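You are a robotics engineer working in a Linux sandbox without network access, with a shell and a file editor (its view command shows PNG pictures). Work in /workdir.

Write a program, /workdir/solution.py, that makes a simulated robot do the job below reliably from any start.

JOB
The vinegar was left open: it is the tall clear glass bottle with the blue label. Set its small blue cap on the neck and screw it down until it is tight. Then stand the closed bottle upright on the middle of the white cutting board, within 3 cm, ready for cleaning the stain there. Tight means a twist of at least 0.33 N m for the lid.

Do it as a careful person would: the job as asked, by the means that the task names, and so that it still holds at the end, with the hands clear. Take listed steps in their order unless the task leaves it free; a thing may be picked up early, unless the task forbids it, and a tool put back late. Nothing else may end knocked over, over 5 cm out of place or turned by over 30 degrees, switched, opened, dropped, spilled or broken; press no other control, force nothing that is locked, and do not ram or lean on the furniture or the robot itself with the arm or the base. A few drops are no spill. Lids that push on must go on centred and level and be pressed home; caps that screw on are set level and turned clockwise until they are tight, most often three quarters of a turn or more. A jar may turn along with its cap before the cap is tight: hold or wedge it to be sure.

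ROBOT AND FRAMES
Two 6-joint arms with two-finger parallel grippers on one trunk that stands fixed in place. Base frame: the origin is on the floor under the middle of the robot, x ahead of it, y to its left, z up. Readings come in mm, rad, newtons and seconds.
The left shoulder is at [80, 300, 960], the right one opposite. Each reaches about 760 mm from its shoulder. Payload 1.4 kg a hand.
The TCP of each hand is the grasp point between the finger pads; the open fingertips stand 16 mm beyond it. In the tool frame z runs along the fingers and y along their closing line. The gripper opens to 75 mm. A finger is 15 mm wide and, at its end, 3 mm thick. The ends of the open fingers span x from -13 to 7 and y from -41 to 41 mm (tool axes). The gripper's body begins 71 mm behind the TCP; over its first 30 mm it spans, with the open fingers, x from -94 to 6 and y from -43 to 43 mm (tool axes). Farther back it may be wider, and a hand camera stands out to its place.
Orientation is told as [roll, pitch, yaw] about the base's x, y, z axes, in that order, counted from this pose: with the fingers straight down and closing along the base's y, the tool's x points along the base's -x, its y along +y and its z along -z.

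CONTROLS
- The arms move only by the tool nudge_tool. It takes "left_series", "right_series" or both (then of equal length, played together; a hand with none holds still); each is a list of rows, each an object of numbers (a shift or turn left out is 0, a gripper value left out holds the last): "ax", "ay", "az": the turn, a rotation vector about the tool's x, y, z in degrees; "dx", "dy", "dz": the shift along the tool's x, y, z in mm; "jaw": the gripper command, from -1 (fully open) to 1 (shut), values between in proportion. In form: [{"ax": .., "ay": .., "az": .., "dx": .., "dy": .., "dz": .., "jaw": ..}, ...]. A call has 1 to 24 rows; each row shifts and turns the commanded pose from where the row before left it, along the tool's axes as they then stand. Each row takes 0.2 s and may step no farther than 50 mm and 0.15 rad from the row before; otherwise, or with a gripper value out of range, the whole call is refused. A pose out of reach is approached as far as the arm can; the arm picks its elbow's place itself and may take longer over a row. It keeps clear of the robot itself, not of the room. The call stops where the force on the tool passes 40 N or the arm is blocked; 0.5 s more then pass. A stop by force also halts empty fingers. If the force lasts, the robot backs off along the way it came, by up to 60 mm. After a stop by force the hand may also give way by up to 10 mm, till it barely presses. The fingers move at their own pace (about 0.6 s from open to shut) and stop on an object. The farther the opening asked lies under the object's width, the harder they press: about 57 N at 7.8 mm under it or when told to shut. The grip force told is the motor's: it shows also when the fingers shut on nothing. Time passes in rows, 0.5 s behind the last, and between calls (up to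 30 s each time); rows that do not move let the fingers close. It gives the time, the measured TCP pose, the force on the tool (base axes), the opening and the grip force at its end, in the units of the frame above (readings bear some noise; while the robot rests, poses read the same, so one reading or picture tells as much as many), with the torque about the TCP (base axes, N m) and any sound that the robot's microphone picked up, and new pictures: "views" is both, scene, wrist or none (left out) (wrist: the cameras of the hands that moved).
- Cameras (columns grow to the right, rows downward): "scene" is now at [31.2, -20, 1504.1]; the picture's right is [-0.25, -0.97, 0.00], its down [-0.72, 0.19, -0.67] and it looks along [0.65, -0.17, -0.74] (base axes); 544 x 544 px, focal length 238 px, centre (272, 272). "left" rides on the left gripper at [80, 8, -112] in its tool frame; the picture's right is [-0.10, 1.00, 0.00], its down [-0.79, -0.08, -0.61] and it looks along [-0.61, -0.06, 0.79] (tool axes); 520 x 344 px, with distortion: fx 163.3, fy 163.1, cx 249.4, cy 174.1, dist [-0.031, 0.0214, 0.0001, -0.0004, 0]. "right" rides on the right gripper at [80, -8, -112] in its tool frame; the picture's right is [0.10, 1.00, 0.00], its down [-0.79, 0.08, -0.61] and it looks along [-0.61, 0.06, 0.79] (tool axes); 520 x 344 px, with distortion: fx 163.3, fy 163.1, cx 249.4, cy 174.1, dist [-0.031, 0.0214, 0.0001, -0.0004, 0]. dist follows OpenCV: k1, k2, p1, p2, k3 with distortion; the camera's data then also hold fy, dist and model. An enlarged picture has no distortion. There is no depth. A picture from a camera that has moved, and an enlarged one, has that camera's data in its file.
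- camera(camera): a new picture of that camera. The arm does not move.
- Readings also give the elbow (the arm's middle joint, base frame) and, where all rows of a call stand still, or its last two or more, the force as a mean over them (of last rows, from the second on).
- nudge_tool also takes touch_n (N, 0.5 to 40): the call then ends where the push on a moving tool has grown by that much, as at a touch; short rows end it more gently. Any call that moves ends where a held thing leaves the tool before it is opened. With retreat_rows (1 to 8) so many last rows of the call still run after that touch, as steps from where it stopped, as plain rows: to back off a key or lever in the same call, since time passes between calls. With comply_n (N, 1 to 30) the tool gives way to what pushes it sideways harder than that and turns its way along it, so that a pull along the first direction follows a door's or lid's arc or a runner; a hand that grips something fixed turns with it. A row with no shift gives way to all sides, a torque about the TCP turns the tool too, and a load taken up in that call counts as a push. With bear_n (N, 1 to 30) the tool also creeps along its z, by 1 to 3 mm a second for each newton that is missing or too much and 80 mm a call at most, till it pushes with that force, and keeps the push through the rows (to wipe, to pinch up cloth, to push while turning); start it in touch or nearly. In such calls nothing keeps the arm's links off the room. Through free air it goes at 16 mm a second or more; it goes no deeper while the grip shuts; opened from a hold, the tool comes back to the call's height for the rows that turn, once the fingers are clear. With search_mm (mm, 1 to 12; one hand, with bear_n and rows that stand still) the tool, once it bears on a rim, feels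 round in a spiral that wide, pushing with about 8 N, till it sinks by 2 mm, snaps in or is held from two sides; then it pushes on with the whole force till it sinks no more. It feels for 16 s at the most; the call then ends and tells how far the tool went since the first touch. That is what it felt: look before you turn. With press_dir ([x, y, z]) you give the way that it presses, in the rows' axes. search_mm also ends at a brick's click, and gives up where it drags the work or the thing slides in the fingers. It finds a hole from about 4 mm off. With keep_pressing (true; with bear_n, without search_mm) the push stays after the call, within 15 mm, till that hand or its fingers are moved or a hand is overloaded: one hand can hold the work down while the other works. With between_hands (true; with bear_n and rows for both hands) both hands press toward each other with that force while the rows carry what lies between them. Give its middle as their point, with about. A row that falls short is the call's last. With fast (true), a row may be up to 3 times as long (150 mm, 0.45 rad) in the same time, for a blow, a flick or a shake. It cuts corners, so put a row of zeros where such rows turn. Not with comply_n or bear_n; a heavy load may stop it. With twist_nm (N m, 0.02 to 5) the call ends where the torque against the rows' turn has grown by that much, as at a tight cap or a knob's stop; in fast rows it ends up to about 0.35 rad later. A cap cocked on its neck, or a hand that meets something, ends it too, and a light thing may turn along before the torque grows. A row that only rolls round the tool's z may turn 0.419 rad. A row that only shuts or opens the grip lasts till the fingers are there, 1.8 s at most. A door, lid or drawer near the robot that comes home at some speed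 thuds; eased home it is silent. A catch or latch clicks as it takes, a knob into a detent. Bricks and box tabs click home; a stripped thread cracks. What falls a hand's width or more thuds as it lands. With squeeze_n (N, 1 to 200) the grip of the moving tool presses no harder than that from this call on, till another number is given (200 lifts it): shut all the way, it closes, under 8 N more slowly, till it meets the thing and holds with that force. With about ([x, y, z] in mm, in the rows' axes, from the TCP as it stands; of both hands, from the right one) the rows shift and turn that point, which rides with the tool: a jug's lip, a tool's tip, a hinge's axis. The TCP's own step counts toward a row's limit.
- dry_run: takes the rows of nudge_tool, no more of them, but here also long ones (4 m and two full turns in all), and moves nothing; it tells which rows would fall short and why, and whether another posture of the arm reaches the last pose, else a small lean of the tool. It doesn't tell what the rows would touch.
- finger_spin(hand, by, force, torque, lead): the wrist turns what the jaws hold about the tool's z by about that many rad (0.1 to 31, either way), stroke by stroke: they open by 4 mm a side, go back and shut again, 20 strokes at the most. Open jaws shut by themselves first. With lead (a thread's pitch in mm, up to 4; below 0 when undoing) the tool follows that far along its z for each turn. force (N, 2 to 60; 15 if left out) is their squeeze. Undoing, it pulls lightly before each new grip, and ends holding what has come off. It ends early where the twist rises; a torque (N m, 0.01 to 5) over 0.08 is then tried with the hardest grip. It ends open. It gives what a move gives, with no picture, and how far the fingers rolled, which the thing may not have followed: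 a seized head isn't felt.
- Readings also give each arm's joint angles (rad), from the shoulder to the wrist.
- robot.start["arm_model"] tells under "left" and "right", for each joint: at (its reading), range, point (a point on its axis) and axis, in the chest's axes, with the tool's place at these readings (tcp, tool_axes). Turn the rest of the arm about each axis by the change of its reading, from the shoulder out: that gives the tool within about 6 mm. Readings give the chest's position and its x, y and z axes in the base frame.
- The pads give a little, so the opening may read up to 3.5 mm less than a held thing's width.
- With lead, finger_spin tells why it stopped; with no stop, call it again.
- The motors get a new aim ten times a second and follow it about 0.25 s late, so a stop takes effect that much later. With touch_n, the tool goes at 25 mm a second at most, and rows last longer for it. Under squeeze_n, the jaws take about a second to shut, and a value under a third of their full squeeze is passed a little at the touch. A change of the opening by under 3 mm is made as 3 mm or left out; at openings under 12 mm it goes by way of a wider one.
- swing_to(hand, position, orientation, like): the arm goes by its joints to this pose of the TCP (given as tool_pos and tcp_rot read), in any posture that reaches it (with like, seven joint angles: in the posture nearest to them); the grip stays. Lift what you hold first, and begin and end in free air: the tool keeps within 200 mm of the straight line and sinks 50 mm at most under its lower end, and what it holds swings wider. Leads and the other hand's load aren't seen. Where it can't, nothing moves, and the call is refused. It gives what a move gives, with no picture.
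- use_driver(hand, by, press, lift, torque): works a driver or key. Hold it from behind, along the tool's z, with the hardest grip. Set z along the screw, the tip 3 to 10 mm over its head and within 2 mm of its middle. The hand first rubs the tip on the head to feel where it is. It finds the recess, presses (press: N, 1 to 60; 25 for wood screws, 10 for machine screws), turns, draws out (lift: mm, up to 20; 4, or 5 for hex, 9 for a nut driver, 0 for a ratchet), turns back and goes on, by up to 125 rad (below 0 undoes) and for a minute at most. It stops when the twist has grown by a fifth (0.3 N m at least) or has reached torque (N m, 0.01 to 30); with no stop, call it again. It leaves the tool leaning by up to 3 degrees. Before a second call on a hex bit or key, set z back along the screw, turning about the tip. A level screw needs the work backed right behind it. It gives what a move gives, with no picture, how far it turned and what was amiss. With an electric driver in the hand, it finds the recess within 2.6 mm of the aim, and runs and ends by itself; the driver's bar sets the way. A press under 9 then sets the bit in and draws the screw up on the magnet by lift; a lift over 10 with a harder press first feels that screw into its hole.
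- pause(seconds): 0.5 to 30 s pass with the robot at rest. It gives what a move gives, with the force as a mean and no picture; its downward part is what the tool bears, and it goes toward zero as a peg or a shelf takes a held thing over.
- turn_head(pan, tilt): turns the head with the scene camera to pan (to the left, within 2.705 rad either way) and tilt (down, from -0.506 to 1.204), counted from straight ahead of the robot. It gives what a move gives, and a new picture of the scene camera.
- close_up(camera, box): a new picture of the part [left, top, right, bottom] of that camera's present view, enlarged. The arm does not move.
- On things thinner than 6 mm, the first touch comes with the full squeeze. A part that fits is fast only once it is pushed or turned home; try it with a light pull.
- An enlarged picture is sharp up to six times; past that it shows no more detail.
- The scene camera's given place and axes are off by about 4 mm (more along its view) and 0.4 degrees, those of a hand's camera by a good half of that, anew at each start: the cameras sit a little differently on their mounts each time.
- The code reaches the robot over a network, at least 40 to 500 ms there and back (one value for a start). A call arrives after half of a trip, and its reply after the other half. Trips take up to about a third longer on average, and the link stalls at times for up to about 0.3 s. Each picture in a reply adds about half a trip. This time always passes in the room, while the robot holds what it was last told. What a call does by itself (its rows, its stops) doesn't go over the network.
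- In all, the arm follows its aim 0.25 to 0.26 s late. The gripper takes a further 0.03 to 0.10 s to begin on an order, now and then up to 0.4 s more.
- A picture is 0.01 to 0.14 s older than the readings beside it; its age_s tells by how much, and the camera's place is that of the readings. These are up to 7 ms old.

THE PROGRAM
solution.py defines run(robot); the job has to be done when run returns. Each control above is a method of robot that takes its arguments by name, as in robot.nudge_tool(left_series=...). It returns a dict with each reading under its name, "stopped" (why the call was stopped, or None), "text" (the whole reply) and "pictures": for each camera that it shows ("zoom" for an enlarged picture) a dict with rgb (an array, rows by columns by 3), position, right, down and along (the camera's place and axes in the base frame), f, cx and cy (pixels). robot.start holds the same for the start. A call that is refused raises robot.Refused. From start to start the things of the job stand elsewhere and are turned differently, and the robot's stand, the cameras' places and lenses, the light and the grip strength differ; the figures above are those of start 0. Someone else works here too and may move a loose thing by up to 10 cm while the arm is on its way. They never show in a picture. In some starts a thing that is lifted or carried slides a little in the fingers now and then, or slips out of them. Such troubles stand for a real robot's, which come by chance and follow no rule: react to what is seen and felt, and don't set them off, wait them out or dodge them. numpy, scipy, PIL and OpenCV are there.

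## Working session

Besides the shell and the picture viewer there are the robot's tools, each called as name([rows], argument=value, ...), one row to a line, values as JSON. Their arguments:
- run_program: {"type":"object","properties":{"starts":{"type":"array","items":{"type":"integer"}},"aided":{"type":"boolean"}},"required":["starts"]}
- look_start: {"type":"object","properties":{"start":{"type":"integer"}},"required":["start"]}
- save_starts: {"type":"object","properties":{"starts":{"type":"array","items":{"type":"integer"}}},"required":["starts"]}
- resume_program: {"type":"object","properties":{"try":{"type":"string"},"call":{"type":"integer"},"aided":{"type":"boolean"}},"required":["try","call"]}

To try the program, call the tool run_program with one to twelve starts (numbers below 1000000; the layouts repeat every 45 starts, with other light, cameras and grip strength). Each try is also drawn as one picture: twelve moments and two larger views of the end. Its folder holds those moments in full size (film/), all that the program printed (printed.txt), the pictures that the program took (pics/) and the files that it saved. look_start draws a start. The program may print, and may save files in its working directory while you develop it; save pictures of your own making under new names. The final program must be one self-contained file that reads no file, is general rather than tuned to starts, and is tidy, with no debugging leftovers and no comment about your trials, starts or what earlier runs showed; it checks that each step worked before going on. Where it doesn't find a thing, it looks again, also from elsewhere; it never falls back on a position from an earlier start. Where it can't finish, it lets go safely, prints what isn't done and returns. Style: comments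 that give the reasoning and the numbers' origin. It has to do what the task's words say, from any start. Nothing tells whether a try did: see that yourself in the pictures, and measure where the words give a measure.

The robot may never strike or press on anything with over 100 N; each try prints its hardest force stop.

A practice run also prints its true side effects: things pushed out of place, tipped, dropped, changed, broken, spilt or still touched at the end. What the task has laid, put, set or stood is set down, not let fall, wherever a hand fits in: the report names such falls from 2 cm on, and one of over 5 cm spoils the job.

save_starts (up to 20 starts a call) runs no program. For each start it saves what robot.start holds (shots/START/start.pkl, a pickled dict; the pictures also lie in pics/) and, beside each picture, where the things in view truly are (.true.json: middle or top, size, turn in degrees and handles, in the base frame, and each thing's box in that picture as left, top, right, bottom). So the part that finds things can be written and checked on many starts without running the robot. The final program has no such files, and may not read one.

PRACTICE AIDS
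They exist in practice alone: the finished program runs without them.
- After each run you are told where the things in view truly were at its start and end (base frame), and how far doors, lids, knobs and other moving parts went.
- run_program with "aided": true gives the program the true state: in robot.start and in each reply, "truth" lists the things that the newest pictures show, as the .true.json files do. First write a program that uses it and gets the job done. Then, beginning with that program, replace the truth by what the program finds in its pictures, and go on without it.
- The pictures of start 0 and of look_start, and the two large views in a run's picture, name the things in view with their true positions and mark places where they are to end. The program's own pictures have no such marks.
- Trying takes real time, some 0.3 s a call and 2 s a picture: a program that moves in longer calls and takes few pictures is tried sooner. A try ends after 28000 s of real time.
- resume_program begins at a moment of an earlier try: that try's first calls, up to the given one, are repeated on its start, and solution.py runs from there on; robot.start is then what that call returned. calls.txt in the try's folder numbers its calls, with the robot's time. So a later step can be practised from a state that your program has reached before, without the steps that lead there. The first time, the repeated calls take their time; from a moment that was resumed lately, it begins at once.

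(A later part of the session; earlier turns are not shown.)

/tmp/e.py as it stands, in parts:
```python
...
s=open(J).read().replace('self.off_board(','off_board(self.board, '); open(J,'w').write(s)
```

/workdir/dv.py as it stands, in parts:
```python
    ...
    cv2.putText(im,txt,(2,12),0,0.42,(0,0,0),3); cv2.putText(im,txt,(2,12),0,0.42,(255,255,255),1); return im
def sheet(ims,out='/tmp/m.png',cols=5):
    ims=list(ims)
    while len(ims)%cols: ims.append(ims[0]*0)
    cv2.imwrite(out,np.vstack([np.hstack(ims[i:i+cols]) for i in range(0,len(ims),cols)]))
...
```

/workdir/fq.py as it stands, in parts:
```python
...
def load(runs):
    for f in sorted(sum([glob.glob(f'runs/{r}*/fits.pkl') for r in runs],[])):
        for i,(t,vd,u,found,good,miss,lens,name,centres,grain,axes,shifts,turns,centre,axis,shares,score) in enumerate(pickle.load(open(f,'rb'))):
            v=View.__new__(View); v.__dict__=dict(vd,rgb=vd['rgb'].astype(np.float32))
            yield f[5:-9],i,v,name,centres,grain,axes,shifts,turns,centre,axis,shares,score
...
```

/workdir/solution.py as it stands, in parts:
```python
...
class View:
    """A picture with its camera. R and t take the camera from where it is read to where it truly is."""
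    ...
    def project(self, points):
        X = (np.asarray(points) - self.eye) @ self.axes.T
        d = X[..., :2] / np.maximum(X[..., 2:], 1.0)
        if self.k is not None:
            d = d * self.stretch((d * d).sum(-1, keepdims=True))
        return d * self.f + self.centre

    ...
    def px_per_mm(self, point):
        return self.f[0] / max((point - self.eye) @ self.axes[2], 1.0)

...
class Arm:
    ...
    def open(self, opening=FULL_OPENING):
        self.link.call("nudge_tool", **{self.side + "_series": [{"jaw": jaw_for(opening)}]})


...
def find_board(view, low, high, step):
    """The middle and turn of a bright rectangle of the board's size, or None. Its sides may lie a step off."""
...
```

```bash
cd /workdir && sed -n 880,1353p solution.py
```

```text
                self.tight = self.tight and capped
                return
        raise Setback(f"the {'board' if board is None else 'bottle' if ring is None else 'cap'} is not to be seen")

    # ---- choosing the next step

    def cap_heading(self, ring, lean):
        """The best heading for picking the cap up with the bottle standing there, or None."""
        options = []
        for heading in range(-45, 50, 5):
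            p, R = cap_grip(self.cap, heading, lean)
            # The hand comes down on a slant, and may be 8 mm off until it has seen the cap from close by.
            by_bottle = min(room_by_bottle(p + d * (UP - 0.4 * ahead(heading)), R, ring) for d in (0, 40, 80, 120)) - 8
            camera = p + R @ CAMERA
            top = COUNTER + BOARD[2] * (off_board(self.board, camera) < CAMERA_R)
            by_counter = np.hypot(max(self.edge - camera[0], 0), max(camera[2] - top, 0)) - CAMERA_R
            room = min(by_bottle, by_counter)
            if room > 6:  # past 30 mm of room, a straight wrist is worth more
                options.append((min(room, 30) - 0.1 * abs(heading - self.left.bearing(self.cap)), heading))
        headings = [heading for _, heading in sorted(options, reverse=True)]
        return next((h for h in headings if self.left.reaches(*cap_grip(self.cap, h, lean))), None)

    def strain(self, spots):
        """How far a bottle stands beyond where both hands can work on it. By the arm model, the left hand makes a
        whole stroke up to 612 mm from its shoulder, and the right one holds from the side up to 692 mm."""
        return np.maximum(self.left.distance(spots) - 612, self.right.distance(spots) - 692)

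    def work_spots(self):
        """Places to close the bottle at, the best first: within easy reach, but well in from the counter's edge and
        beside the board."""
        low, high = (self.edge + BODY_R + 23, -60), (self.edge + 200, 220)
        spots = level_grid(low, high, COUNTER + RING_Z, 8).reshape(-1, 3)
        spots = spots[(self.strain(spots) < -6) & (off_board(self.board, spots) > BODY_R + 15)]
        cost = (np.maximum(self.strain(spots), -35) - 0.3 * np.minimum(spots[:, 0] - self.edge, 90)
                + 0.05 * np.linalg.norm(spots - self.ring, axis=1))
        return list(spots[np.argsort(cost)])

    def passes_cap(self, spot):
        """Whether the bottle would come closer than a finger's breadth to the loose cap on its way to the spot."""
        if self.cap is None:
            return False
        gaps = np.linalg.norm(np.linspace(self.ring, spot, 20)[:, :2] - self.cap[:2], axis=1) - BODY_R - CAP_R
        return gaps.min() < min(21, gaps[0]) or gaps[-1] < 26

    def take_next_step(self):
        if self.tight:
            return self.deliver()
        workable = bool(self.strain(self.ring) < 0 and off_board(self.board, self.ring) > BODY_R - 8)
        if self.cap_lean is not None:
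            return self.close() if workable and self.cap_lean == TURN_LEAN else self.put_cap_aside()
        # Best, the bottle is closed where it stands; else at the best spot that leaves the way to the cap free.
        for spot in [self.ring] * workable + self.work_spots()[::3]:
            if not self.passes_cap(spot) and (self.capped or self.cap_heading(spot, TURN_LEAN) is not None):
                return self.close() if spot is self.ring else self.fetch(spot)
        # Else the cap is in the way, or lies too far in, and is moved first.
        if not self.capped and self.cap_heading(self.ring, STEEP_LEAN) is not None:
            self.pick_cap(STEEP_LEAN)
            return self.put_cap_aside()
        # Else the bottle stands over the cap, and is lifted away from it.
        return self.fetch(self.free_spot())

    def free_spot(self):
        for spot in self.work_spots():
            if self.cap is None or np.linalg.norm((spot - self.cap)[:2]) > 110:  # room for the hand between them
                return spot
        raise Setback("there is no free place for the bottle within reach of both hands")

    # ---- the bottle

    def sight_bottle(self, arm, spread):
        if self.capped:
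            arm.sight(screwed_cap_shape, self.ring + HOME * UP, spread)
        else:
            arm.sight(ring_shape, self.ring, spread)

    def take_bottle(self, arm, headings, lean, height, width, short=-5):
        """Grips the bottle `height` over its foot, from the first heading that comes within `short` of its axis.
        Gives that heading."""
        p = self.ring + (height - RING_Z) * UP
        lookout = p + max(138 - height, 0) * UP  # from any lower, the gripper hides the ring

        def way_in():
            for heading in headings:
                if arm.reaches(p - short * ahead(heading), grip_axes(heading, lean)):
                    return heading, grip_axes(heading, lean), ahead(heading)
            raise Setback(f"the bottle is out of the {arm.side} hand's reach")

        # Head camera and arm may disagree by 30 mm, so the first look is from a safe way off.
        heading, R, forward = way_in()
        arm.move(lookout - 135 * forward, R, opening=FULL_OPENING)
        arm.calibrate()
        self.sight_bottle(arm, 32)
        heading, R, forward = way_in()
        arm.place(lookout - 80 * forward, R)
        arm.look()
        self.sight_bottle(arm, 10)
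        # The open fingers pass the body with under 5 mm a side: line up with their tips 9 mm from it, then go slowly.
        arm.place(p - (BODY_R + 16 + 9) * forward, R)
        if np.linalg.norm(arm.move(p + 2 * forward, R, step=12)) > 14:
            raise Setback("the hand did not get round the bottle")
        arm.grip(BOTTLE_SQUEEZE)
        if not arm.holds(width, 8):
            raise Setback("the bottle is not between the fingers")
        arm.relax()
        return heading

    def carry(self, arm, shift, rise, swing):
        """Lifts the gripped bottle by `rise`, moves it by `shift` while the hand swings round it, and sets it down.
        It is glass, so it stays as low as the way allows."""
        (p, R), empty, opening = arm.pose(), arm.load, arm.read("opening")
        arm.load += 0.85 * BOTTLE_WEIGHT  # a little too little, or it would be jerked up
        self.bound_for = p + shift

        def bring(point, axes, within=np.inf):
            self.lifted = arm, empty, point, axes
            for _ in range(8):
                sag = -arm.heave(point, axes)[2]
                # Rid of its load, the hand springs up by 80 mm, and the fingers close on the narrower part.
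                if sag < -30 or abs(arm.read("opening") - opening) > 6:
                    raise Setback("the bottle slipped from the fingers")
                if within < np.inf:
                    arm.bear(0.6 * np.clip(sag, -15, 15))
                if abs(sag) < within:
                    return
            raise Setback("the bottle does not follow the hand")

        bring(p + 15 * UP, R, within=5)
        bring(p + rise * UP, R, within=5)
        steps = int(np.linalg.norm(shift[:2]) / 35) + 1  # short ones, so that the height is kept right
        for share in np.arange(1, steps + 1) / steps:
            axes = turn(np.radians(share * swing) * UP) @ R
            bring(p + share * shift * [1, 1, 0] + rise * UP, axes, within=7)
        for height in np.linspace(rise - shift[2], -4, 4)[1:]:
            bring(p + shift + height * UP, axes)
        self.set_down()

    def carry_on(self):
        """After a slip, the fingers mostly close on the bottle again, higher up. Astride the board's edge it would
        topple when they open, so from there it is carried on with that grip."""
        if self.lifted is None:
            return
        arm, empty = self.lifted[:2]
        self.link.call("pause", seconds=0.5)  # for the hand to come to rest
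        p, end = arm.pose()[0], self.bound_for
        # The bottle's axis may be 20 mm from the TCP by now.
        if arm.read("opening") > MOUTH_R and -20 < off_board(self.board, p) < BODY_R + 20:
            arm.load = empty
            self.carry(arm, (end - p) * [1, 1, 0], BOARD[2] + 20, arm.bearing(end) - arm.bearing(p))

    def set_down(self):
        """Hands the bottle's weight over to what is under it, a quarter at a time. A bottle that is still in the
        air sinks until it stands."""
        arm, empty, goal, R = self.lifted
        p = arm.pose()[0]
        if p[2] - goal[2] > 30 or arm.read("opening") < MOUTH_R:
            # It has slipped out and stands already: open first, lest the fingers drag it over.
            arm.open()
            arm.load = empty
            arm.heave(*arm.pose())
        else:
            for load in np.linspace(arm.load, empty, 5)[1:]:
                arm.load = load
                arm.heave(p - 2 * UP, R)
            arm.relax()
        self.lifted = None

    def withdraw(self, arm):
        """Lets go, draws back along the fingers until they are clear of the bottle, and rests. A cap that is not on
        the thread would fall, so it is lifted clear and kept."""
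        if arm is self.left and self.cap_lean is not None:
            p, R = arm.pose()
            arm.move(p + 35 * UP, R, step=10)
        else:
            arm.open()
        p, R = arm.pose()
        if p[0] > self.edge - 60:
            back = -unit(R[:, 2] * [1, 1, 0])
            arm.move(p + 70 * back + 8 * UP, R, step=15)
            arm.move(p + 140 * back + max(COUNTER + 140 - p[2], 8) * UP, R)
        self.rest(arm)

    def fetch(self, spot):
        """Moves the bottle along the counter by its neck, with the nearer hand."""
        # The right arm has to cross the board, so the left one is given 30 mm.
        arm = self.left if self.left.distance(self.ring) < self.right.distance(self.ring) + 30 else self.right
        # The fingertips stand 16 mm beyond the TCP, so they hold the neck even from 8 mm short.
        heading = self.take_bottle(arm, [arm.bearing(self.ring)], NECK_LEAN, NECK_Z, 2 * NECK_R, short=8)
        # The hand flexes by 6 mm and its height is sure to 7; the cap, if it is in the way, is 18 mm high.
        crosses = self.passes_cap(spot) or off_board(self.board, np.linspace(self.ring, spot, 20)).min() < BODY_R + 7
        self.carry(arm, spot - self.ring, 22 + 18 * crosses, arm.bearing(spot) - heading)
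        self.withdraw(arm)

    def deliver(self):
        """Stands the closed bottle on the middle of the board."""
        arm, goal = self.right, np.r_[self.board[0], COUNTER + BOARD[2] + RING_Z]

        def heading_at(ring):
            return arm.bearing(ring) + 10  # a little from the right, out of the head camera's way

        def reaches(ring, spare):
            heading = heading_at(ring)
            return arm.reaches(ring + (BODY_Z - RING_Z) * UP + spare * ahead(heading), grip_axes(heading, BODY_LEAN))

        if not reaches(goal, -12):
            raise Setback("the middle of the board is out of reach")
        if not reaches(self.ring, 15):
            return self.fetch(self.free_spot())
        headings = [heading_at(self.ring), arm.bearing(self.ring)]
        heading = self.take_bottle(arm, headings, BODY_LEAN, BODY_Z, 2 * BODY_R)
        self.carry(arm, goal - self.ring, goal[2] - self.ring[2] + 24, heading_at(goal) - heading)
        self.withdraw(arm)

    # ---- the cap

    def grip_cap(self):
        self.left.grip(CAP_SQUEEZE)
        if not self.left.holds(2 * CAP_R, 3.5):
            raise Setback("the cap is not between the fingers")

    def pick_cap(self, lean):
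        arm, heading = self.left, self.cap_heading(self.ring, lean)
        if heading is None:
            raise Setback("the hand has no room to take the cap")
        (p, R), forward = cap_grip(self.cap, heading, lean), ahead(heading)
        arm.move(p - 130 * forward + 110 * UP, R, opening=CAP_OPENING)
        arm.calibrate()
        # Two looks on the way down; the lower one is from where the camera still sees over the counter's edge.
        arm.move(p - 40 * forward + 95 * UP, R)
        arm.look()
        arm.sight(cap_shape, self.cap, 32)
        arm.place(p - 5 * forward + 55 * UP, R)
        arm.look()
        arm.sight(cap_shape, self.cap, 8)
        arm.place(p + 20 * UP, R)
        if np.linalg.norm(arm.move(p, R, step=8)) > 7:
            raise Setback("the hand did not get down to the cap")
        self.grip_cap()
        # The fingers have pushed the cap to their middle, and it lies level.
        p1, R1 = arm.pose()
        self.held, self.held_axis, self.cap_lean = R1.T @ (self.cap - p1) * [1, 0, 1], R1.T @ UP, lean
        arm.move(p + 30 * UP - 5 * forward, R, step=15)
        if not arm.holds(2 * CAP_R, 3.5):
            raise Setback("the cap slipped from the fingers")

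    def sight_held_cap(self, shape):
        """Sees how the cap lies in the fingers. It can slide along the pads and pitch between them, no more."""
        arm = self.left
        arm.look()
        p, R = arm.pose()
        near = p + R @ self.held
        view = arm.enlarge(box_corners(near - CAP_R - 8, near + CAP_R + 8))
        centres = near + level_grid((-8, -8), (8.1, 8.1), 0, 0.8).reshape(-1, 3) @ R.T[[0, 2, 1]]
        axes = R @ turn(np.outer(np.radians([0, -6, 6, -12, 12]), [0, 1, 0])) @ self.held_axis
        centre, axis = fit(view, shape, centres, 0.8, axes, (R * [3, 0.5, 3]).T, np.radians(5) * R.T[1:2])
        self.held, self.held_axis = R.T @ (centre - p), R.T @ axis

    def cap_pose(self, centre, heading, tilt=0.0):
        """The left hand's pose that puts the held cap's middle there, its far side raised by `tilt`."""
        R = grip_axes(heading, np.degrees(np.arctan2(-self.held_axis[0], -self.held_axis[2])) + tilt)
        return centre - R @ self.held, R

    def put_cap_aside(self):
        """Sets the held cap down left of the bottle, so near the edge that it can be taken at TURN_LEAN."""
        arm = self.left
        place = np.array([self.edge + 85, max(self.ring[1] + 130, 270), COUNTER + CAP_HALF])
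        heading = arm.bearing(place)
        if arm.pose()[0][2] > COUNTER + 70:
            arm.move(*self.cap_pose(place + 100 * UP, heading))
        arm.move(*self.cap_pose(place + 25 * UP, heading), step=25)
        arm.move(*self.cap_pose(place, heading), step=8)
        arm.move(*arm.pose(), push=wrench(down=1.2))  # enough to sink 14 mm, should it still hover
        arm.relax()
        arm.open(CAP_OPENING)
        self.cap_lean = None
        p, R = arm.pose()
        arm.move(p + 50 * UP - 10 * ahead(heading), R, step=15)
        self.withdraw(arm)

    def seat_cap(self, heading):
        """Sets the held cap level on the thread.

        The cap has less play on the mouth than the hand can be aimed to. So it is hooked on: set down 4 mm short with
        its far side raised, pushed forward until its near wall meets the neck, and only then levelled.
        """
        arm, forward, hook = self.left, ahead(heading), 8

        def at(ahead_by, height, tilt):
            return self.cap_pose(self.ring + ahead_by * forward + height * UP, heading, tilt)

        def sweep(start, end, down):
            arm.follow([at(*stage) for stage in np.linspace(start, end, 10)], push=wrench(down))

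        # Up first, drawing back from the bottle, until the cap is over the mouth's height.
        p, R = arm.pose()
        if p[0] > self.edge:
            p = p - 45 * unit(R[:, 2] * [1, 1, 0])
        arm.move(np.r_[p[:2], self.ring[2] + ON_MOUTH + 24], R)
        arm.move(*at(-15, ON_MOUTH + 25, hook))
        arm.calibrate()
        self.sight_bottle(arm, 24)
        for _ in range(4):
            # Cap and ring are measured in the same look, so the camera's own error drops out.
            arm.place(*at(-4, ON_MOUTH + 10, hook))
            self.sight_held_cap(held_cap_shape)
            self.sight_bottle(arm, 6)
            arm.place(*at(-4, ON_MOUTH + 8, hook), within=1.2)
            # A push of 1 to 2 N outweighs the joints' friction, and is too light to twist the cap in the fingers.
            heights, pushes = np.linspace(ON_MOUTH + 6, ON_MOUTH - 2, 6), np.linspace(0, 1, 6)
            arm.follow([at(-4, height, hook) for height in heights], push=[wrench(down) for down in pushes])
            sweep((-3.5, ON_MOUTH - 2, hook), (3.5, ON_MOUTH - 4, hook), down=1.5)
            sweep((3.5, ON_MOUTH - 4, hook), (0, ON_THREAD + 1, 0), down=2)
            self.sight_held_cap(seated_cap_shape)
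            p, R = arm.pose()
            height = (p + R @ self.held - arm.measure(ring_shape, self.ring, 7)[0])[2]
            if height < ON_THREAD + 3 and tilt_of(R @ self.held_axis) < 4:
                self.cap_lean, self.seated = None, True
                return
            arm.move(p + (ON_MOUTH + 12 - height) * UP, R, step=8)
        raise Setback("the cap does not go over the neck")

    def regrip(self, centre, heading, since):
        """Swings the open hand back round the cap from the heading `since`, and takes it again."""
        arm = self.left
        # The TCP 4 mm over the cap's middle keeps the fingertips off the ring.
        self.held, self.held_axis = [grip_axes(0, TURN_LEAN).T @ v for v in ([1.0, 0, -4], UP)]
        arm.follow([self.cap_pose(centre, h) for h in np.linspace(since, heading, 13)[1:]])
        arm.look()
        centre = arm.measure(screwed_cap_shape, centre, 8)[0]
        p, R = self.cap_pose(centre, heading)
        if np.linalg.norm(arm.pose()[0] - p) > 2.5:
            arm.place(p, R, within=2, height=2.5)
        self.grip_cap()
        p, R = arm.pose()
        self.held = R.T @ (centre - p) * [1, 0, 1]

    def twist(self):
        """Both hands feel the same twist, and their mean halves the error of either."""
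        return (self.left.read("torque")[2] - self.right.read("torque")[2]) / 2

    def stroke(self, heading, last):
        """Turns the cap clockwise up to the heading `last`, or until it is tight, and opens. Gives the cap's middle,
        the heading reached and whether it is tight."""
        arm, hold = self.left, self.right.pose()
        p, R = arm.pose()
        start = p + R @ self.held
        centre, twist, most, hard_steps = start.copy(), 0.0, 0.0, 0
        while heading > last and most < TIGHT and hard_steps < 9:
            # A free cap is turned by 10 degrees between readings. A snug one gains about 0.04 N m a degree and is
            # turned by 2.5, with both arms braced against the twist.
            snug = most > SNUG
            if snug:
                if not hard_steps:
                    arm.grip(TIGHTENING_SQUEEZE)
                hard_steps += 1
                self.right.follow([hold], push=wrench(down=2, twist=twist))
            headings = [heading - 2.5] if snug else np.linspace(heading, max(heading - 10, last), 5)[1:]
            # The light push makes the cap follow its thread.
            arm.follow([self.cap_pose(centre, h) for h in headings], push=wrench(down=2.5, twist=-twist * snug))
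            heading, twist = headings[-1], self.twist()
            most = max(most, twist)
            # The aim follows where the neck holds the hand, so that no side force builds up.
            p, R = arm.pose()
            centre[:2] += (0.2 if snug else 0.6) * (p + R @ self.held - centre)[:2]
        if hard_steps:  # both arms unwind together, or they would jolt the bottle
            for share in (0.5, 0):
                arm.follow([self.cap_pose(centre, heading + 2 * (1 - share))], push=wrench(twist=-twist * share))
                self.right.follow([hold], push=wrench(twist=twist * share))
        arm.relax()
        arm.open(STROKE_OPENING)
        # After nine hard steps the pads are sliding, and the cap is as tight as they can make it.
        return (centre + start) / 2, heading, most >= (JUST_TIGHT if hard_steps == 9 else TIGHT)

    def take_seated_cap(self, heading):
        """Takes up a cap that is on the thread already."""
        arm, cap, R = self.left, self.ring + (ON_THREAD + HOME) / 2 * UP, grip_axes(heading, TURN_LEAN)
        arm.move(cap - 120 * ahead(heading) + 30 * UP, R, opening=STROKE_OPENING)
        arm.move(cap - 45 * ahead(heading) + 10 * UP, R)
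        arm.calibrate()
        self.sight_bottle(arm, 28)
        arm.place(cap + 4 * UP, R, step=12)
        self.regrip(cap, heading, heading)

    def check_cap_home(self, near):
        """A cap that is cocked on its thread feels tight too, but stands high or aslant."""
        self.left.look()
        cap, axis = self.left.measure(cap_shape, near, 8, tilt=5)
        height = (cap - self.left.measure(ring_shape, cap - HOME * UP, 3)[0])[2]
        if height > (HOME + ON_THREAD) / 2 or tilt_of(axis) > 5:
            raise Setback("the cap is stuck before it is down")

    def close(self):
        """The right hand holds the bottle from the side, and the left one screws the cap on."""
        hold = self.take_bottle(self.right, range(80, 45, -5), BODY_LEAN, BODY_Z, 2 * BODY_R)
        if self.cap is not None:
            self.pick_cap(TURN_LEAN)
        # The right gripper hides the ring unless the hands' headings are 65 degrees apart, or 88 from higher up.
        over_neck = self.ring + 24 * UP
        span = [h for h in range(-70, hold - 64, 5) if self.left.reaches(over_neck, grip_axes(h, TURN_LEAN), 0.15)]
        if len(span) < 6:
            raise Setback("the left hand cannot turn the cap there")
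        first, last = span[-1], max(span[0], span[-1] - STROKE)
        if self.capped:
            heading = first
            self.take_seated_cap(heading)
        else:
            heading = min(first, hold - 88)
            self.seat_cap(heading)
        for _ in range(18):  # a turn and a quarter even with the shortest strokes
            centre, heading, tight = self.stroke(heading, last)
            if tight:
                break
            self.regrip(centre, first, heading)
            heading = first
        else:
            raise Setback("the cap turns without getting tight")
        self.check_cap_home(centre)
        self.tight = True
        self.withdraw(self.left)
        self.withdraw(self.right)

    # ---- the whole

    def let_go(self):
        """After a setback: the bottle is set down, then the left hand draws back while the right one may still
        steady it, then the right one."""
        if not self.left.holds(2 * CAP_R, 3.5):
            self.cap_lean = None
        attempt(self.carry_on)
        if self.lifted:
            attempt(self.set_down)
        for arm in (self.left, self.right):
            attempt(self.withdraw, arm)

    def undone(self):
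        """What the last survey leaves to be done. The head camera's error mostly cancels between bottle and board;
        16 mm leaves half of the 30 that are allowed for the rest of it."""
        centred = self.ring is not None and np.linalg.norm(self.ring[:2] - self.board[0]) < 16
        return (["the cap is not screwed tight on the bottle"] * (not self.tight)
                + ["the bottle does not stand on the middle of the board"] * (not centred))

    def work(self):
        setbacks = 0
        # The job is five steps at most. The rest is for setbacks, of which twelve show that it cannot be done.
        for _ in range(30):
            try:
                if not self.calibrated:
                    self.calibrate()
                self.survey()
                if not self.undone():
                    print("Done: the bottle is closed tight and stands on the middle of the board.")
                    return
                self.take_next_step()
            except Setback as setback:
                print(f"Setback: {setback}.")
                self.let_go()
                setbacks += 1
                if setbacks == 12:
                    break
        if self.cap_lean is not None:
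            attempt(self.put_cap_aside)
        print(f"Not done: {' and '.join(self.undone())}.")


def attempt(step, *arguments):
    """For the steps that get the hands free. One that is stopped is tried again from where it got to."""
    for _ in range(3):
        try:
            return step(*arguments)
        except Setback as setback:
            print(f"Setback while letting go: {setback}.")


def run(robot):
    Job(robot).work()
```

run_program(starts=[4512,4513,4514,4515,4516,4517,4518,4519,4520,4521,4522,4523])

```text
start 4512: the program ran to its end; ended at 258 s after 203 calls; force stops 0; side effects: none; picture: runs/041_start4512/film.png
truly, at the start (base frame, mm): condiment bottle middle [713.0, 36.0, 966.0], turned -173.0 degrees; board top [625.0, -252.0, 861.0], turned 78.0 degrees; plastic board middle [625.0, -252.0, 855.0], turned 78.0 degrees; lid middle [620.0, 130.0, 859.0], turned -90.0 degrees
truly, at the end (base frame, mm): condiment bottle middle [631.0, -250.0, 977.0], turned 151.0 degrees; board top [625.0, -252.0, 861.0], turned 78.0 degrees; plastic board middle [625.0, -252.0, 855.0], turned 78.0 degrees; lid middle [631.0, -250.0, 1088.0], turned -28.0 degrees
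truly, parts that move: kettle switch turns from 0 (shut) to 14 (open) degrees: 0 at the start, 0 to 0 on the way, 0 at the end; right pot cupboard door turns from 0 (shut) to 108 (open) degrees: 0 at the start, 0 to 0 on the way, 0 at the end; top drawer unit drawer slides from 0 (shut) to 663 (open) mm: 0 at the start, 0 to 0 on the way, 0 at the end; second drawer unit drawer slides from 0 (shut) to 663 (open) mm: 0 at the start, 0 to 0 on the way, 0 at the end
Done: the bottle is closed tight and stands on the middle of the board.

start 4513: the program ran to its end; ended at 286 s after 239 calls; force stops 0; side effects: none; picture: runs/041_start4513/film.png
truly, at the start (base frame, mm): condiment bottle middle [667.0, 35.0, 966.0], turned -13.0 degrees; board top [551.0, -287.0, 861.0], turned 100.0 degrees; plastic board middle [551.0, -287.0, 855.0], turned 100.0 degrees; lid middle [570.0, 180.0, 859.0], turned -90.0 degrees; top drawer unit drawer middle [773.0, -340.0, 726.0], slid to 0.0 (shut 0.0, open 663.0)
truly, at the end (base frame, mm): condiment bottle middle [559.0, -286.0, 977.0], turned -46.0 degrees; board top [551.0, -287.0, 861.0], turned 100.0 degrees; plastic board middle [551.0, -287.0, 855.0], turned 100.0 degrees; lid middle [559.0, -286.0, 1089.0], turned -40.0 degrees
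truly, parts that move: top drawer unit drawer slides from 0 (shut) to 663 (open) mm: 0 at the start, 0 to 0 on the way, 0 at the end; kettle switch turns from 0 (shut) to 14 (open) degrees: 0 at the start, 0 to 0 on the way, 0 at the end; right pot cupboard door turns from 0 (shut) to 108 (open) degrees: 0 at the start, 0 to 0 on the way, 0 at the end; second drawer unit drawer slides from 0 (shut) to 663 (open) mm: 0 at the start, 0 to 0 on the way, 0 at the end
Setback: stopped (right hand): the held thing left the tool; the commanded pose is now the measured one.
Done: the bottle is closed tight and stands on the middle of the board.

start 4514: the program ran to its end; ended at 364 s after 260 calls; force stops 0; side effects: none; picture: runs/041_start4514/film.png
truly, at the start (base frame, mm): condiment bottle middle [719.0, 34.0, 966.0], turned -21.0 degrees; board top [608.0, -230.0, 861.0], turned 75.0 degrees; plastic board middle [608.0, -230.0, 855.0], turned 75.0 degrees; lid middle [620.0, 130.0, 859.0], turned -90.0 degrees
truly, at the end (base frame, mm): condiment bottle middle [617.0, -230.0, 977.0], turned -57.0 degrees; board top [608.0, -230.0, 861.0], turned 75.0 degrees; plastic board middle [608.0, -230.0, 855.0], turned 75.0 degrees
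truly, parts that move: kettle switch turns from 0 (shut) to 14 (open) degrees: 0 at the start, 0 to 0 on the way, 0 at the end; right pot cupboard door turns from 0 (shut) to 108 (open) degrees: 0 at the start, 0 to 0 on the way, 0 at the end; top drawer unit drawer slides from 0 (shut) to 663 (open) mm: 0 at the start, 0 to 0 on the way, 0 at the end
Setback: the bottle slipped from the fingers.
Setback: the bottle slipped from the fingers.
Done: the bottle is closed tight and stands on the middle of the board.

start 4515: the program ran to its end; ended at 249 s after 197 calls; force stops 0; side effects: none; picture: runs/041_start4515/film.png
truly, at the start (base frame, mm): condiment bottle middle [534.0, 102.0, 966.0], turned -79.0 degrees; board top [605.0, -138.0, 861.0], turned 93.0 degrees; lid middle [570.0, 180.0, 859.0], turned -90.0 degrees; plastic board middle [605.0, -138.0, 855.0], turned 93.0 degrees; top drawer unit drawer middle [773.0, -340.0, 726.0], slid to 0.0 (shut 0.0, open 663.0); left pot cupboard door middle [489.0, 409.0, 460.0], turned to 0.0 degrees (shut 0.0, open 108.0)
truly, at the end (base frame, mm): condiment bottle middle [610.0, -135.0, 977.0], turned -100.0 degrees; board top [605.0, -138.0, 861.0], turned 93.0 degrees
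truly, parts that move: top drawer unit drawer slides from 0 (shut) to 663 (open) mm: 0 at the start, 0 to 0 on the way, 0 at the end; left pot cupboard door turns from 0 (shut) to 108 (open) degrees: 0 at the start, 0 to 0 on the way, 0 at the end; kettle switch turns from 0 (shut) to 14 (open) degrees: 0 at the start, 0 to 0 on the way, 0 at the end; right pot cupboard door turns from 0 (shut) to 108 (open) degrees: 0 at the start, 0 to 0 on the way, 0 at the end
Done: the bottle is closed tight and stands on the middle of the board.

start 4516: the program ran to its end; ended at 254 s after 207 calls; force stops 0; side effects: none; picture: runs/041_start4516/film.png
truly, at the start (base frame, mm): condiment bottle middle [710.0, 73.0, 966.0], turned 101.0 degrees; board top [668.0, -190.0, 861.0], turned -95.0 degrees; lid middle [620.0, 130.0, 859.0], turned -90.0 degrees; plastic board middle [668.0, -190.0, 855.0], turned -95.0 degrees
truly, at the end (base frame, mm): condiment bottle middle [674.0, -192.0, 977.0], turned 70.0 degrees; board top [668.0, -190.0, 861.0], turned -95.0 degrees
truly, parts that move: kettle switch turns from 0 (shut) to 14 (open) degrees: 0 at the start, 0 to 0 on the way, 0 at the end; right pot cupboard door turns from 0 (shut) to 108 (open) degrees: 0 at the start, 0 to 0 on the way, 0 at the end; top drawer unit drawer slides from 0 (shut) to 663 (open) mm: 0 at the start, 0 to 0 on the way, 0 at the end; second drawer unit drawer slides from 0 (shut) to 663 (open) mm: 0 at the start, 0 to 0 on the way, 0 at the end
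Done: the bottle is closed tight and stands on the middle of the board.

start 4517: the program ran to its end; ended at 259 s after 202 calls; force stops 0; side effects: none; picture: runs/041_start4517/film.png
truly, at the start (base frame, mm): condiment bottle middle [636.0, 47.0, 966.0], turned 72.0 degrees; board top [565.0, -293.0, 861.0], turned -71.0 degrees; plastic board middle [565.0, -293.0, 855.0], turned -71.0 degrees; lid middle [570.0, 130.0, 859.0], turned -90.0 degrees; top drawer unit drawer middle [773.0, -390.0, 726.0], slid to 0.0 (shut 0.0, open 663.0); left pot cupboard door middle [489.0, 359.0, 460.0], turned to 0.0 degrees (shut 0.0, open 108.0)
truly, at the end (base frame, mm): condiment bottle middle [566.0, -287.0, 977.0], turned 39.0 degrees; board top [565.0, -293.0, 861.0], turned -71.0 degrees; plastic board middle [565.0, -293.0, 855.0], turned -71.0 degrees; lid middle [566.0, -287.0, 1089.0], turned -27.0 degrees
truly, parts that move: top drawer unit drawer slides from 0 (shut) to 663 (open) mm: 0 at the start, 0 to 0 on the way, 0 at the end; left pot cupboard door turns from 0 (shut) to 108 (open) degrees: 0 at the start, 0 to 0 on the way, 0 at the end; kettle switch turns from 0 (shut) to 14 (open) degrees: 0 at the start, 0 to 0 on the way, 0 at the end; right pot cupboard door turns from 0 (shut) to 108 (open) degrees: 0 at the start, 0 to 0 on the way, 0 at the end; second drawer unit drawer slides from 0 (shut) to 663 (open) mm: 0 at the start, 0 to 0 on the way, 0 at the end
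Done: the bottle is closed tight and stands on the middle of the board.

start 4518: the program ran to its end; ended at 258 s after 197 calls; force stops 0; side effects: none; picture: runs/041_start4518/film.png
truly, at the start (base frame, mm): condiment bottle middle [706.0, 101.0, 966.0], turned -155.0 degrees; board top [597.0, -217.0, 861.0], turned 96.0 degrees; plastic board middle [597.0, -217.0, 855.0], turned 96.0 degrees; lid middle [620.0, 130.0, 859.0], turned -90.0 degrees
truly, at the end (base frame, mm): condiment bottle middle [602.0, -217.0, 977.0], turned 170.0 degrees; board top [597.0, -217.0, 861.0], turned 96.0 degrees
truly, parts that move: kettle switch turns from 0 (shut) to 14 (open) degrees: 0 at the start, 0 to 0 on the way, 0 at the end; right pot cupboard door turns from 0 (shut) to 108 (open) degrees: 0 at the start, 0 to 0 on the way, 0 at the end; top drawer unit drawer slides from 0 (shut) to 663 (open) mm: 0 at the start, 0 to 0 on the way, 0 at the end
Done: the bottle is closed tight and stands on the middle of the board.

start 4519: the program ran to its end; ended at 248 s after 198 calls; force stops 0; side effects: none; picture: runs/041_start4519/film.png
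truly, at the start (base frame, mm): condiment bottle middle [629.0, 121.0, 966.0], turned -24.0 degrees; board top [554.0, -121.0, 861.0], turned -90.0 degrees; lid middle [570.0, 230.0, 859.0], turned -90.0 degrees; plastic board middle [554.0, -121.0, 855.0], turned -90.0 degrees; top drawer unit drawer middle [773.0, -290.0, 726.0], slid to 0.0 (shut 0.0, open 663.0)
truly, at the end (base frame, mm): condiment bottle middle [558.0, -117.0, 977.0], turned -50.0 degrees; board top [554.0, -121.0, 861.0], turned -90.0 degrees
truly, parts that move: top drawer unit drawer slides from 0 (shut) to 663 (open) mm: 0 at the start, 0 to 0 on the way, 0 at the end; kettle switch turns from 0 (shut) to 14 (open) degrees: 0 at the start, 0 to 0 on the way, 0 at the end; right pot cupboard door turns from 0 (shut) to 108 (open) degrees: 0 at the start, 0 to 0 on the way, 0 at the end
Done: the bottle is closed tight and stands on the middle of the board.

start 4520: the program ran to its end; ended at 371 s after 277 calls; force stops 0; side effects: none; picture: runs/041_start4520/film.png
truly, at the start (base frame, mm): condiment bottle middle [646.0, 63.0, 966.0], turned -67.0 degrees; board top [629.0, -232.0, 861.0], turned 90.0 degrees; lid middle [570.0, 180.0, 859.0], turned -90.0 degrees; plastic board middle [629.0, -232.0, 855.0], turned 90.0 degrees; top drawer unit drawer middle [773.0, -340.0, 726.0], slid to 0.0 (shut 0.0, open 663.0); left pot cupboard door middle [489.0, 409.0, 460.0], turned to 0.0 degrees (shut 0.0, open 108.0)
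truly, at the end (base frame, mm): condiment bottle middle [632.0, -234.0, 977.0], turned -88.0 degrees; board top [629.0, -232.0, 861.0], turned 89.0 degrees
truly, parts that move: top drawer unit drawer slides from 0 (shut) to 663 (open) mm: 0 at the start, 0 to 0 on the way, 0 at the end; left pot cupboard door turns from 0 (shut) to 108 (open) degrees: 0 at the start, 0 to 0 on the way, 0 at the end; kettle switch turns from 0 (shut) to 14 (open) degrees: 0 at the start, 0 to 0 on the way, 0 at the end; right pot cupboard door turns from 0 (shut) to 108 (open) degrees: 0 at the start, 0 to 0 on the way, 0 at the end; second drawer unit drawer slides from 0 (shut) to 663 (open) mm: 0 at the start, 0 to 0 on the way, 0 at the end
Setback: stopped (left hand): the held thing left the tool; the commanded pose is now the measured one.
Setback: the bottle slipped from the fingers.
Done: the bottle is closed tight and stands on the middle of the board.

start 4521: the program ran to its end; ended at 290 s after 204 calls; force stops 0; side effects: none; picture: runs/041_start4521/film.png
truly, at the start (base frame, mm): condiment bottle middle [694.0, 125.0, 966.0], turned -95.0 degrees; board top [587.0, -270.0, 861.0], turned -93.0 degrees; plastic board middle [587.0, -270.0, 855.0], turned -93.0 degrees; lid middle [620.0, 180.0, 859.0], turned -90.0 degrees
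truly, at the end (base frame, mm): condiment bottle middle [590.0, -265.0, 977.0], turned -132.0 degrees; board top [587.0, -270.0, 861.0], turned -93.0 degrees; plastic board middle [587.0, -270.0, 855.0], turned -93.0 degrees; lid middle [590.0, -265.0, 1089.0], turned -31.0 degrees
truly, parts that move: kettle switch turns from 0 (shut) to 14 (open) degrees: 0 at the start, 0 to 0 on the way, 0 at the end; right pot cupboard door turns from 0 (shut) to 108 (open) degrees: 0 at the start, 0 to 0 on the way, 0 at the end; top drawer unit drawer slides from 0 (shut) to 663 (open) mm: 0 at the start, 0 to 0 on the way, 0 at the end; second drawer unit drawer slides from 0 (shut) to 663 (open) mm: 0 at the start, 0 to 0 on the way, 0 at the end
Done: the bottle is closed tight and stands on the middle of the board.

start 4522: the program ran to its end; ended at 293 s after 202 calls; force stops 0; side effects: none; picture: runs/041_start4522/film.png
truly, at the start (base frame, mm): condiment bottle middle [657.0, 46.0, 966.0], turned 157.0 degrees; board top [665.0, -176.0, 861.0], turned -91.0 degrees; lid middle [620.0, 180.0, 859.0], turned -90.0 degrees; plastic board middle [665.0, -176.0, 855.0], turned -91.0 degrees
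truly, at the end (base frame, mm): condiment bottle middle [669.0, -171.0, 977.0], turned 133.0 degrees; board top [665.0, -176.0, 861.0], turned -91.0 degrees
truly, parts that move: kettle switch turns from 0 (shut) to 14 (open) degrees: 0 at the start, 0 to 0 on the way, 0 at the end; right pot cupboard door turns from 0 (shut) to 108 (open) degrees: 0 at the start, 0 to 0 on the way, 0 at the end; top drawer unit drawer slides from 0 (shut) to 663 (open) mm: 0 at the start, 0 to 0 on the way, 0 at the end; second drawer unit drawer slides from 0 (shut) to 663 (open) mm: 0 at the start, 0 to 0 on the way, 0 at the end
Done: the bottle is closed tight and stands on the middle of the board.

start 4523: the program ran to its end; ended at 238 s after 174 calls; force stops 0; side effects: none; picture: runs/041_start4523/film.png
truly, at the start (base frame, mm): condiment bottle middle [600.0, 53.0, 966.0], turned 163.0 degrees; board top [590.0, -180.0, 861.0], turned -90.0 degrees; lid middle [570.0, 180.0, 859.0], turned -90.0 degrees; plastic board middle [590.0, -180.0, 855.0], turned -90.0 degrees; top drawer unit drawer middle [773.0, -340.0, 726.0], slid to 0.0 (shut 0.0, open 663.0)
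truly, at the end (base frame, mm): condiment bottle middle [596.0, -182.0, 977.0], turned 140.0 degrees; board top [590.0, -180.0, 861.0], turned -90.0 degrees
truly, parts that move: top drawer unit drawer slides from 0 (shut) to 663 (open) mm: 0 at the start, 0 to 0 on the way, 0 at the end; kettle switch turns from 0 (shut) to 14 (open) degrees: 0 at the start, 0 to 0 on the way, 0 at the end; right pot cupboard door turns from 0 (shut) to 108 (open) degrees: 0 at the start, 0 to 0 on the way, 0 at the end; second drawer unit drawer slides from 0 (shut) to 663 (open) mm: 0 at the start, 0 to 0 on the way, 0 at the end
Done: the bottle is closed tight and stands on the middle of the board.
```

View /workdir/runs/041_start4520/film.png

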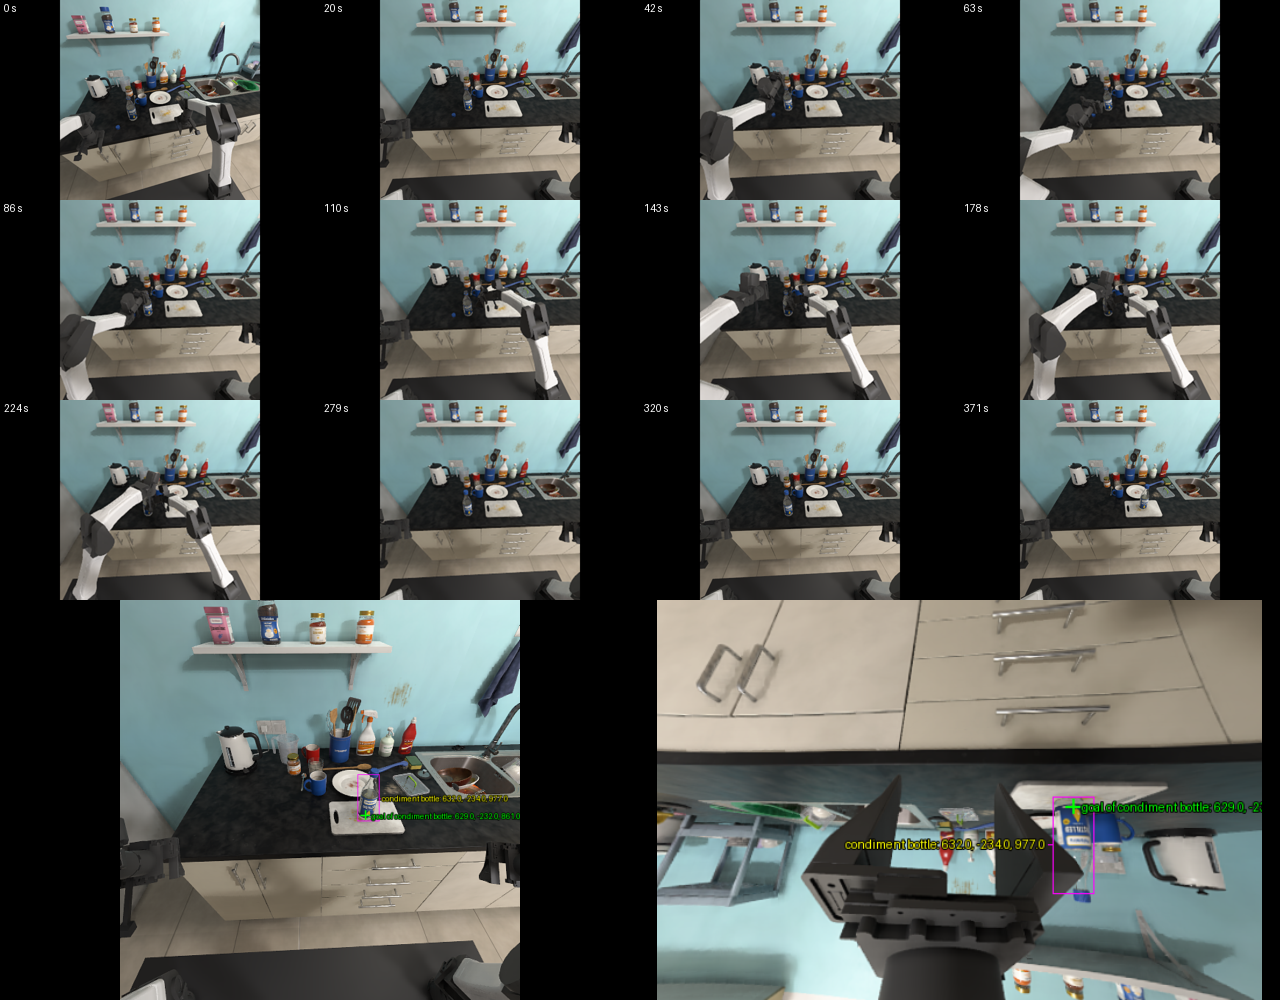

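```bash
cd /workdir && ls runs/041_start4520 runs/041_start4520/film && ls runs/041_start4520/pics | tail -8 && tail -12 runs/041_start4520/calls.txt | cut -c1-200
```

```text
runs/041_start4520:
calls.txt
film
film.png
pics
printed.txt
solution.py

runs/041_start4520/film:
00_0s.png
01_20s.png
02_42s.png
03_63s.png
04_86s.png
05_110s.png
06_143s.png
07_178s.png
08_224s.png
09_279s.png
10_320s.png
11_371s.png
278_zoom.json
278_zoom.png
312_scene.json
312_scene.png
313_zoom.json
313_zoom.png
314_zoom.json
314_zoom.png
266 356.0 s swing_to
267 356.9 s swing_to
268 357.7 s swing_to
269 358.6 s swing_to
270 360.2 s nudge_tool
271 361.7 s nudge_tool
272 363.9 s nudge_tool
273 365.6 s nudge_tool
274 369.0 s nudge_tool
275 370.2 s turn_head
276 370.4 s close_up
277 370.6 s close_up
```

```bash
cd /workdir && cat > endm.py <<'EOF'
import sys, glob, json, os, numpy as np, cv2
run = sys.argv[1]
tiles = []
sys.path.insert(0, '.')
import importlib.util
spec = importlib.util.spec_from_file_location('s', 'solution.py'); s = importlib.util.module_from_spec(spec); spec.loader.exec_module(s)
for d in sorted(glob.glob(f'runs/{run}_start*')):
    f = sorted(glob.glob(d + '/pics/*_zoom.png'), key=lambda p: int(os.path.basename(p).split('_')[0]))[-1]
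    cam = json.load(open(f[:-4] + '.json'))
    im = cv2.imread(f)
    cam['rgb'] = im[..., ::-1]
    v = s.View(cam)
    b = s.find_board(v, (470, -600), (850, 120), 3.0)
    u = v.project(np.r_[b[0], 960]).astype(int)
    k = int(200 * v.px_per_mm(np.r_[b[0], 960]))
    crop = cv2.getRectSubPix(im, (2 * k, 2 * k), (float(u[0]), float(u[1])))
    crop = cv2.resize(crop, (380, 380), interpolation=cv2.INTER_CUBIC)
    cv2.putText(crop, d.split('start')[1], (5, 20), 0, 0.7, (0, 255, 255), 2)
    tiles.append(crop)
while len(tiles) % 4: tiles.append(np.zeros_like(tiles[0]))
cv2.imwrite('/tmp/m.png', np.vstack([np.hstack(tiles[i:i + 4]) for i in range(0, len(tiles), 4)]))
EOF
python3 endm.py 041
```

```text
(no output)
```

View /tmp/m.png

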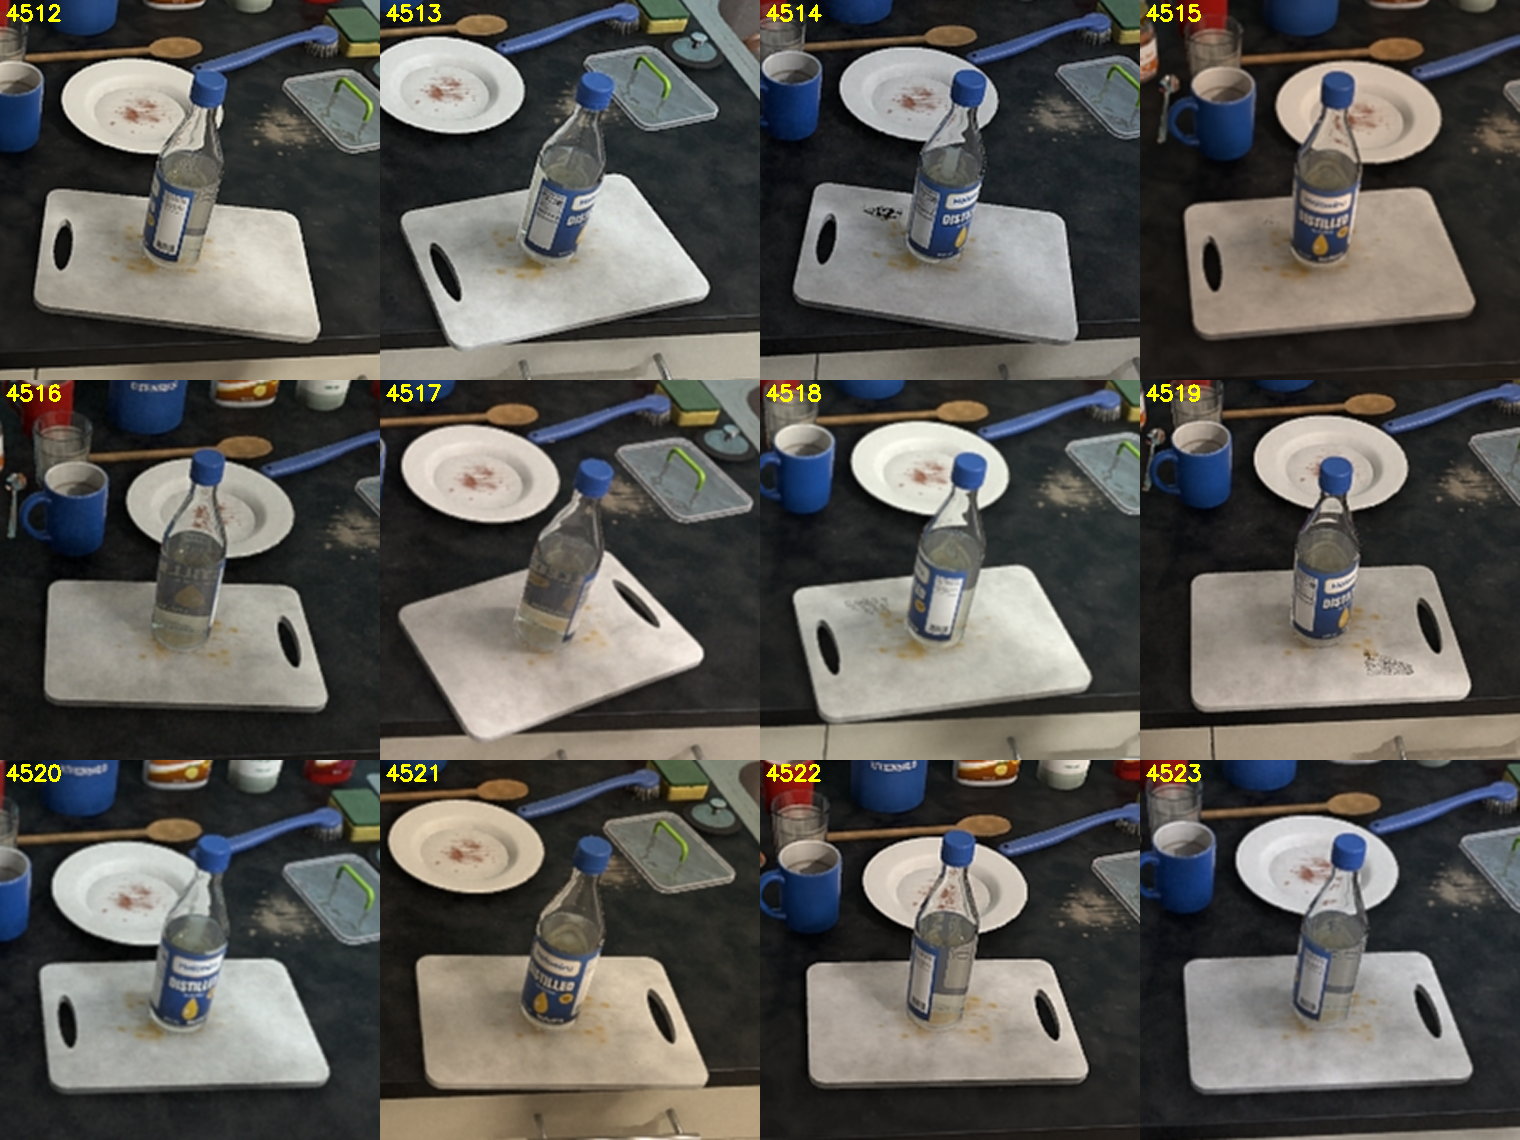

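```bash
cd /workdir && python3 - <<'EOF'
import glob, json, os, numpy as np, cv2, importlib.util
spec = importlib.util.spec_from_file_location('s', 'solution.py'); s = importlib.util.module_from_spec(spec); spec.loader.exec_module(s)
tiles=[]
for n in (4514,4518,4519):
    d=f'runs/041_start{n}'
    f = sorted(glob.glob(d + '/pics/*_zoom.png'), key=lambda p: int(os.path.basename(p).split('_')[0]))[1]
    print(f)
    cam = json.load(open(f[:-4] + '.json')); im = cv2.imread(f); cam['rgb'] = im[..., ::-1]
    v = s.View(cam); b = s.find_board(v, (470, -600), (850, 120), 3.0)
    u = v.project(np.r_[b[0], 960]).astype(int); k = int(200 * v.px_per_mm(np.r_[b[0], 960]))
    tiles.append(cv2.resize(cv2.getRectSubPix(im, (2 * k, 2 * k), (float(u[0]), float(u[1]))), (380, 380), interpolation=cv2.INTER_CUBIC))
cv2.imwrite('/tmp/m.png', np.hstack(tiles))
EOF
```

```text
runs/041_start4514/pics/018_zoom.png
runs/041_start4518/pics/018_zoom.png
runs/041_start4519/pics/018_zoom.png
```

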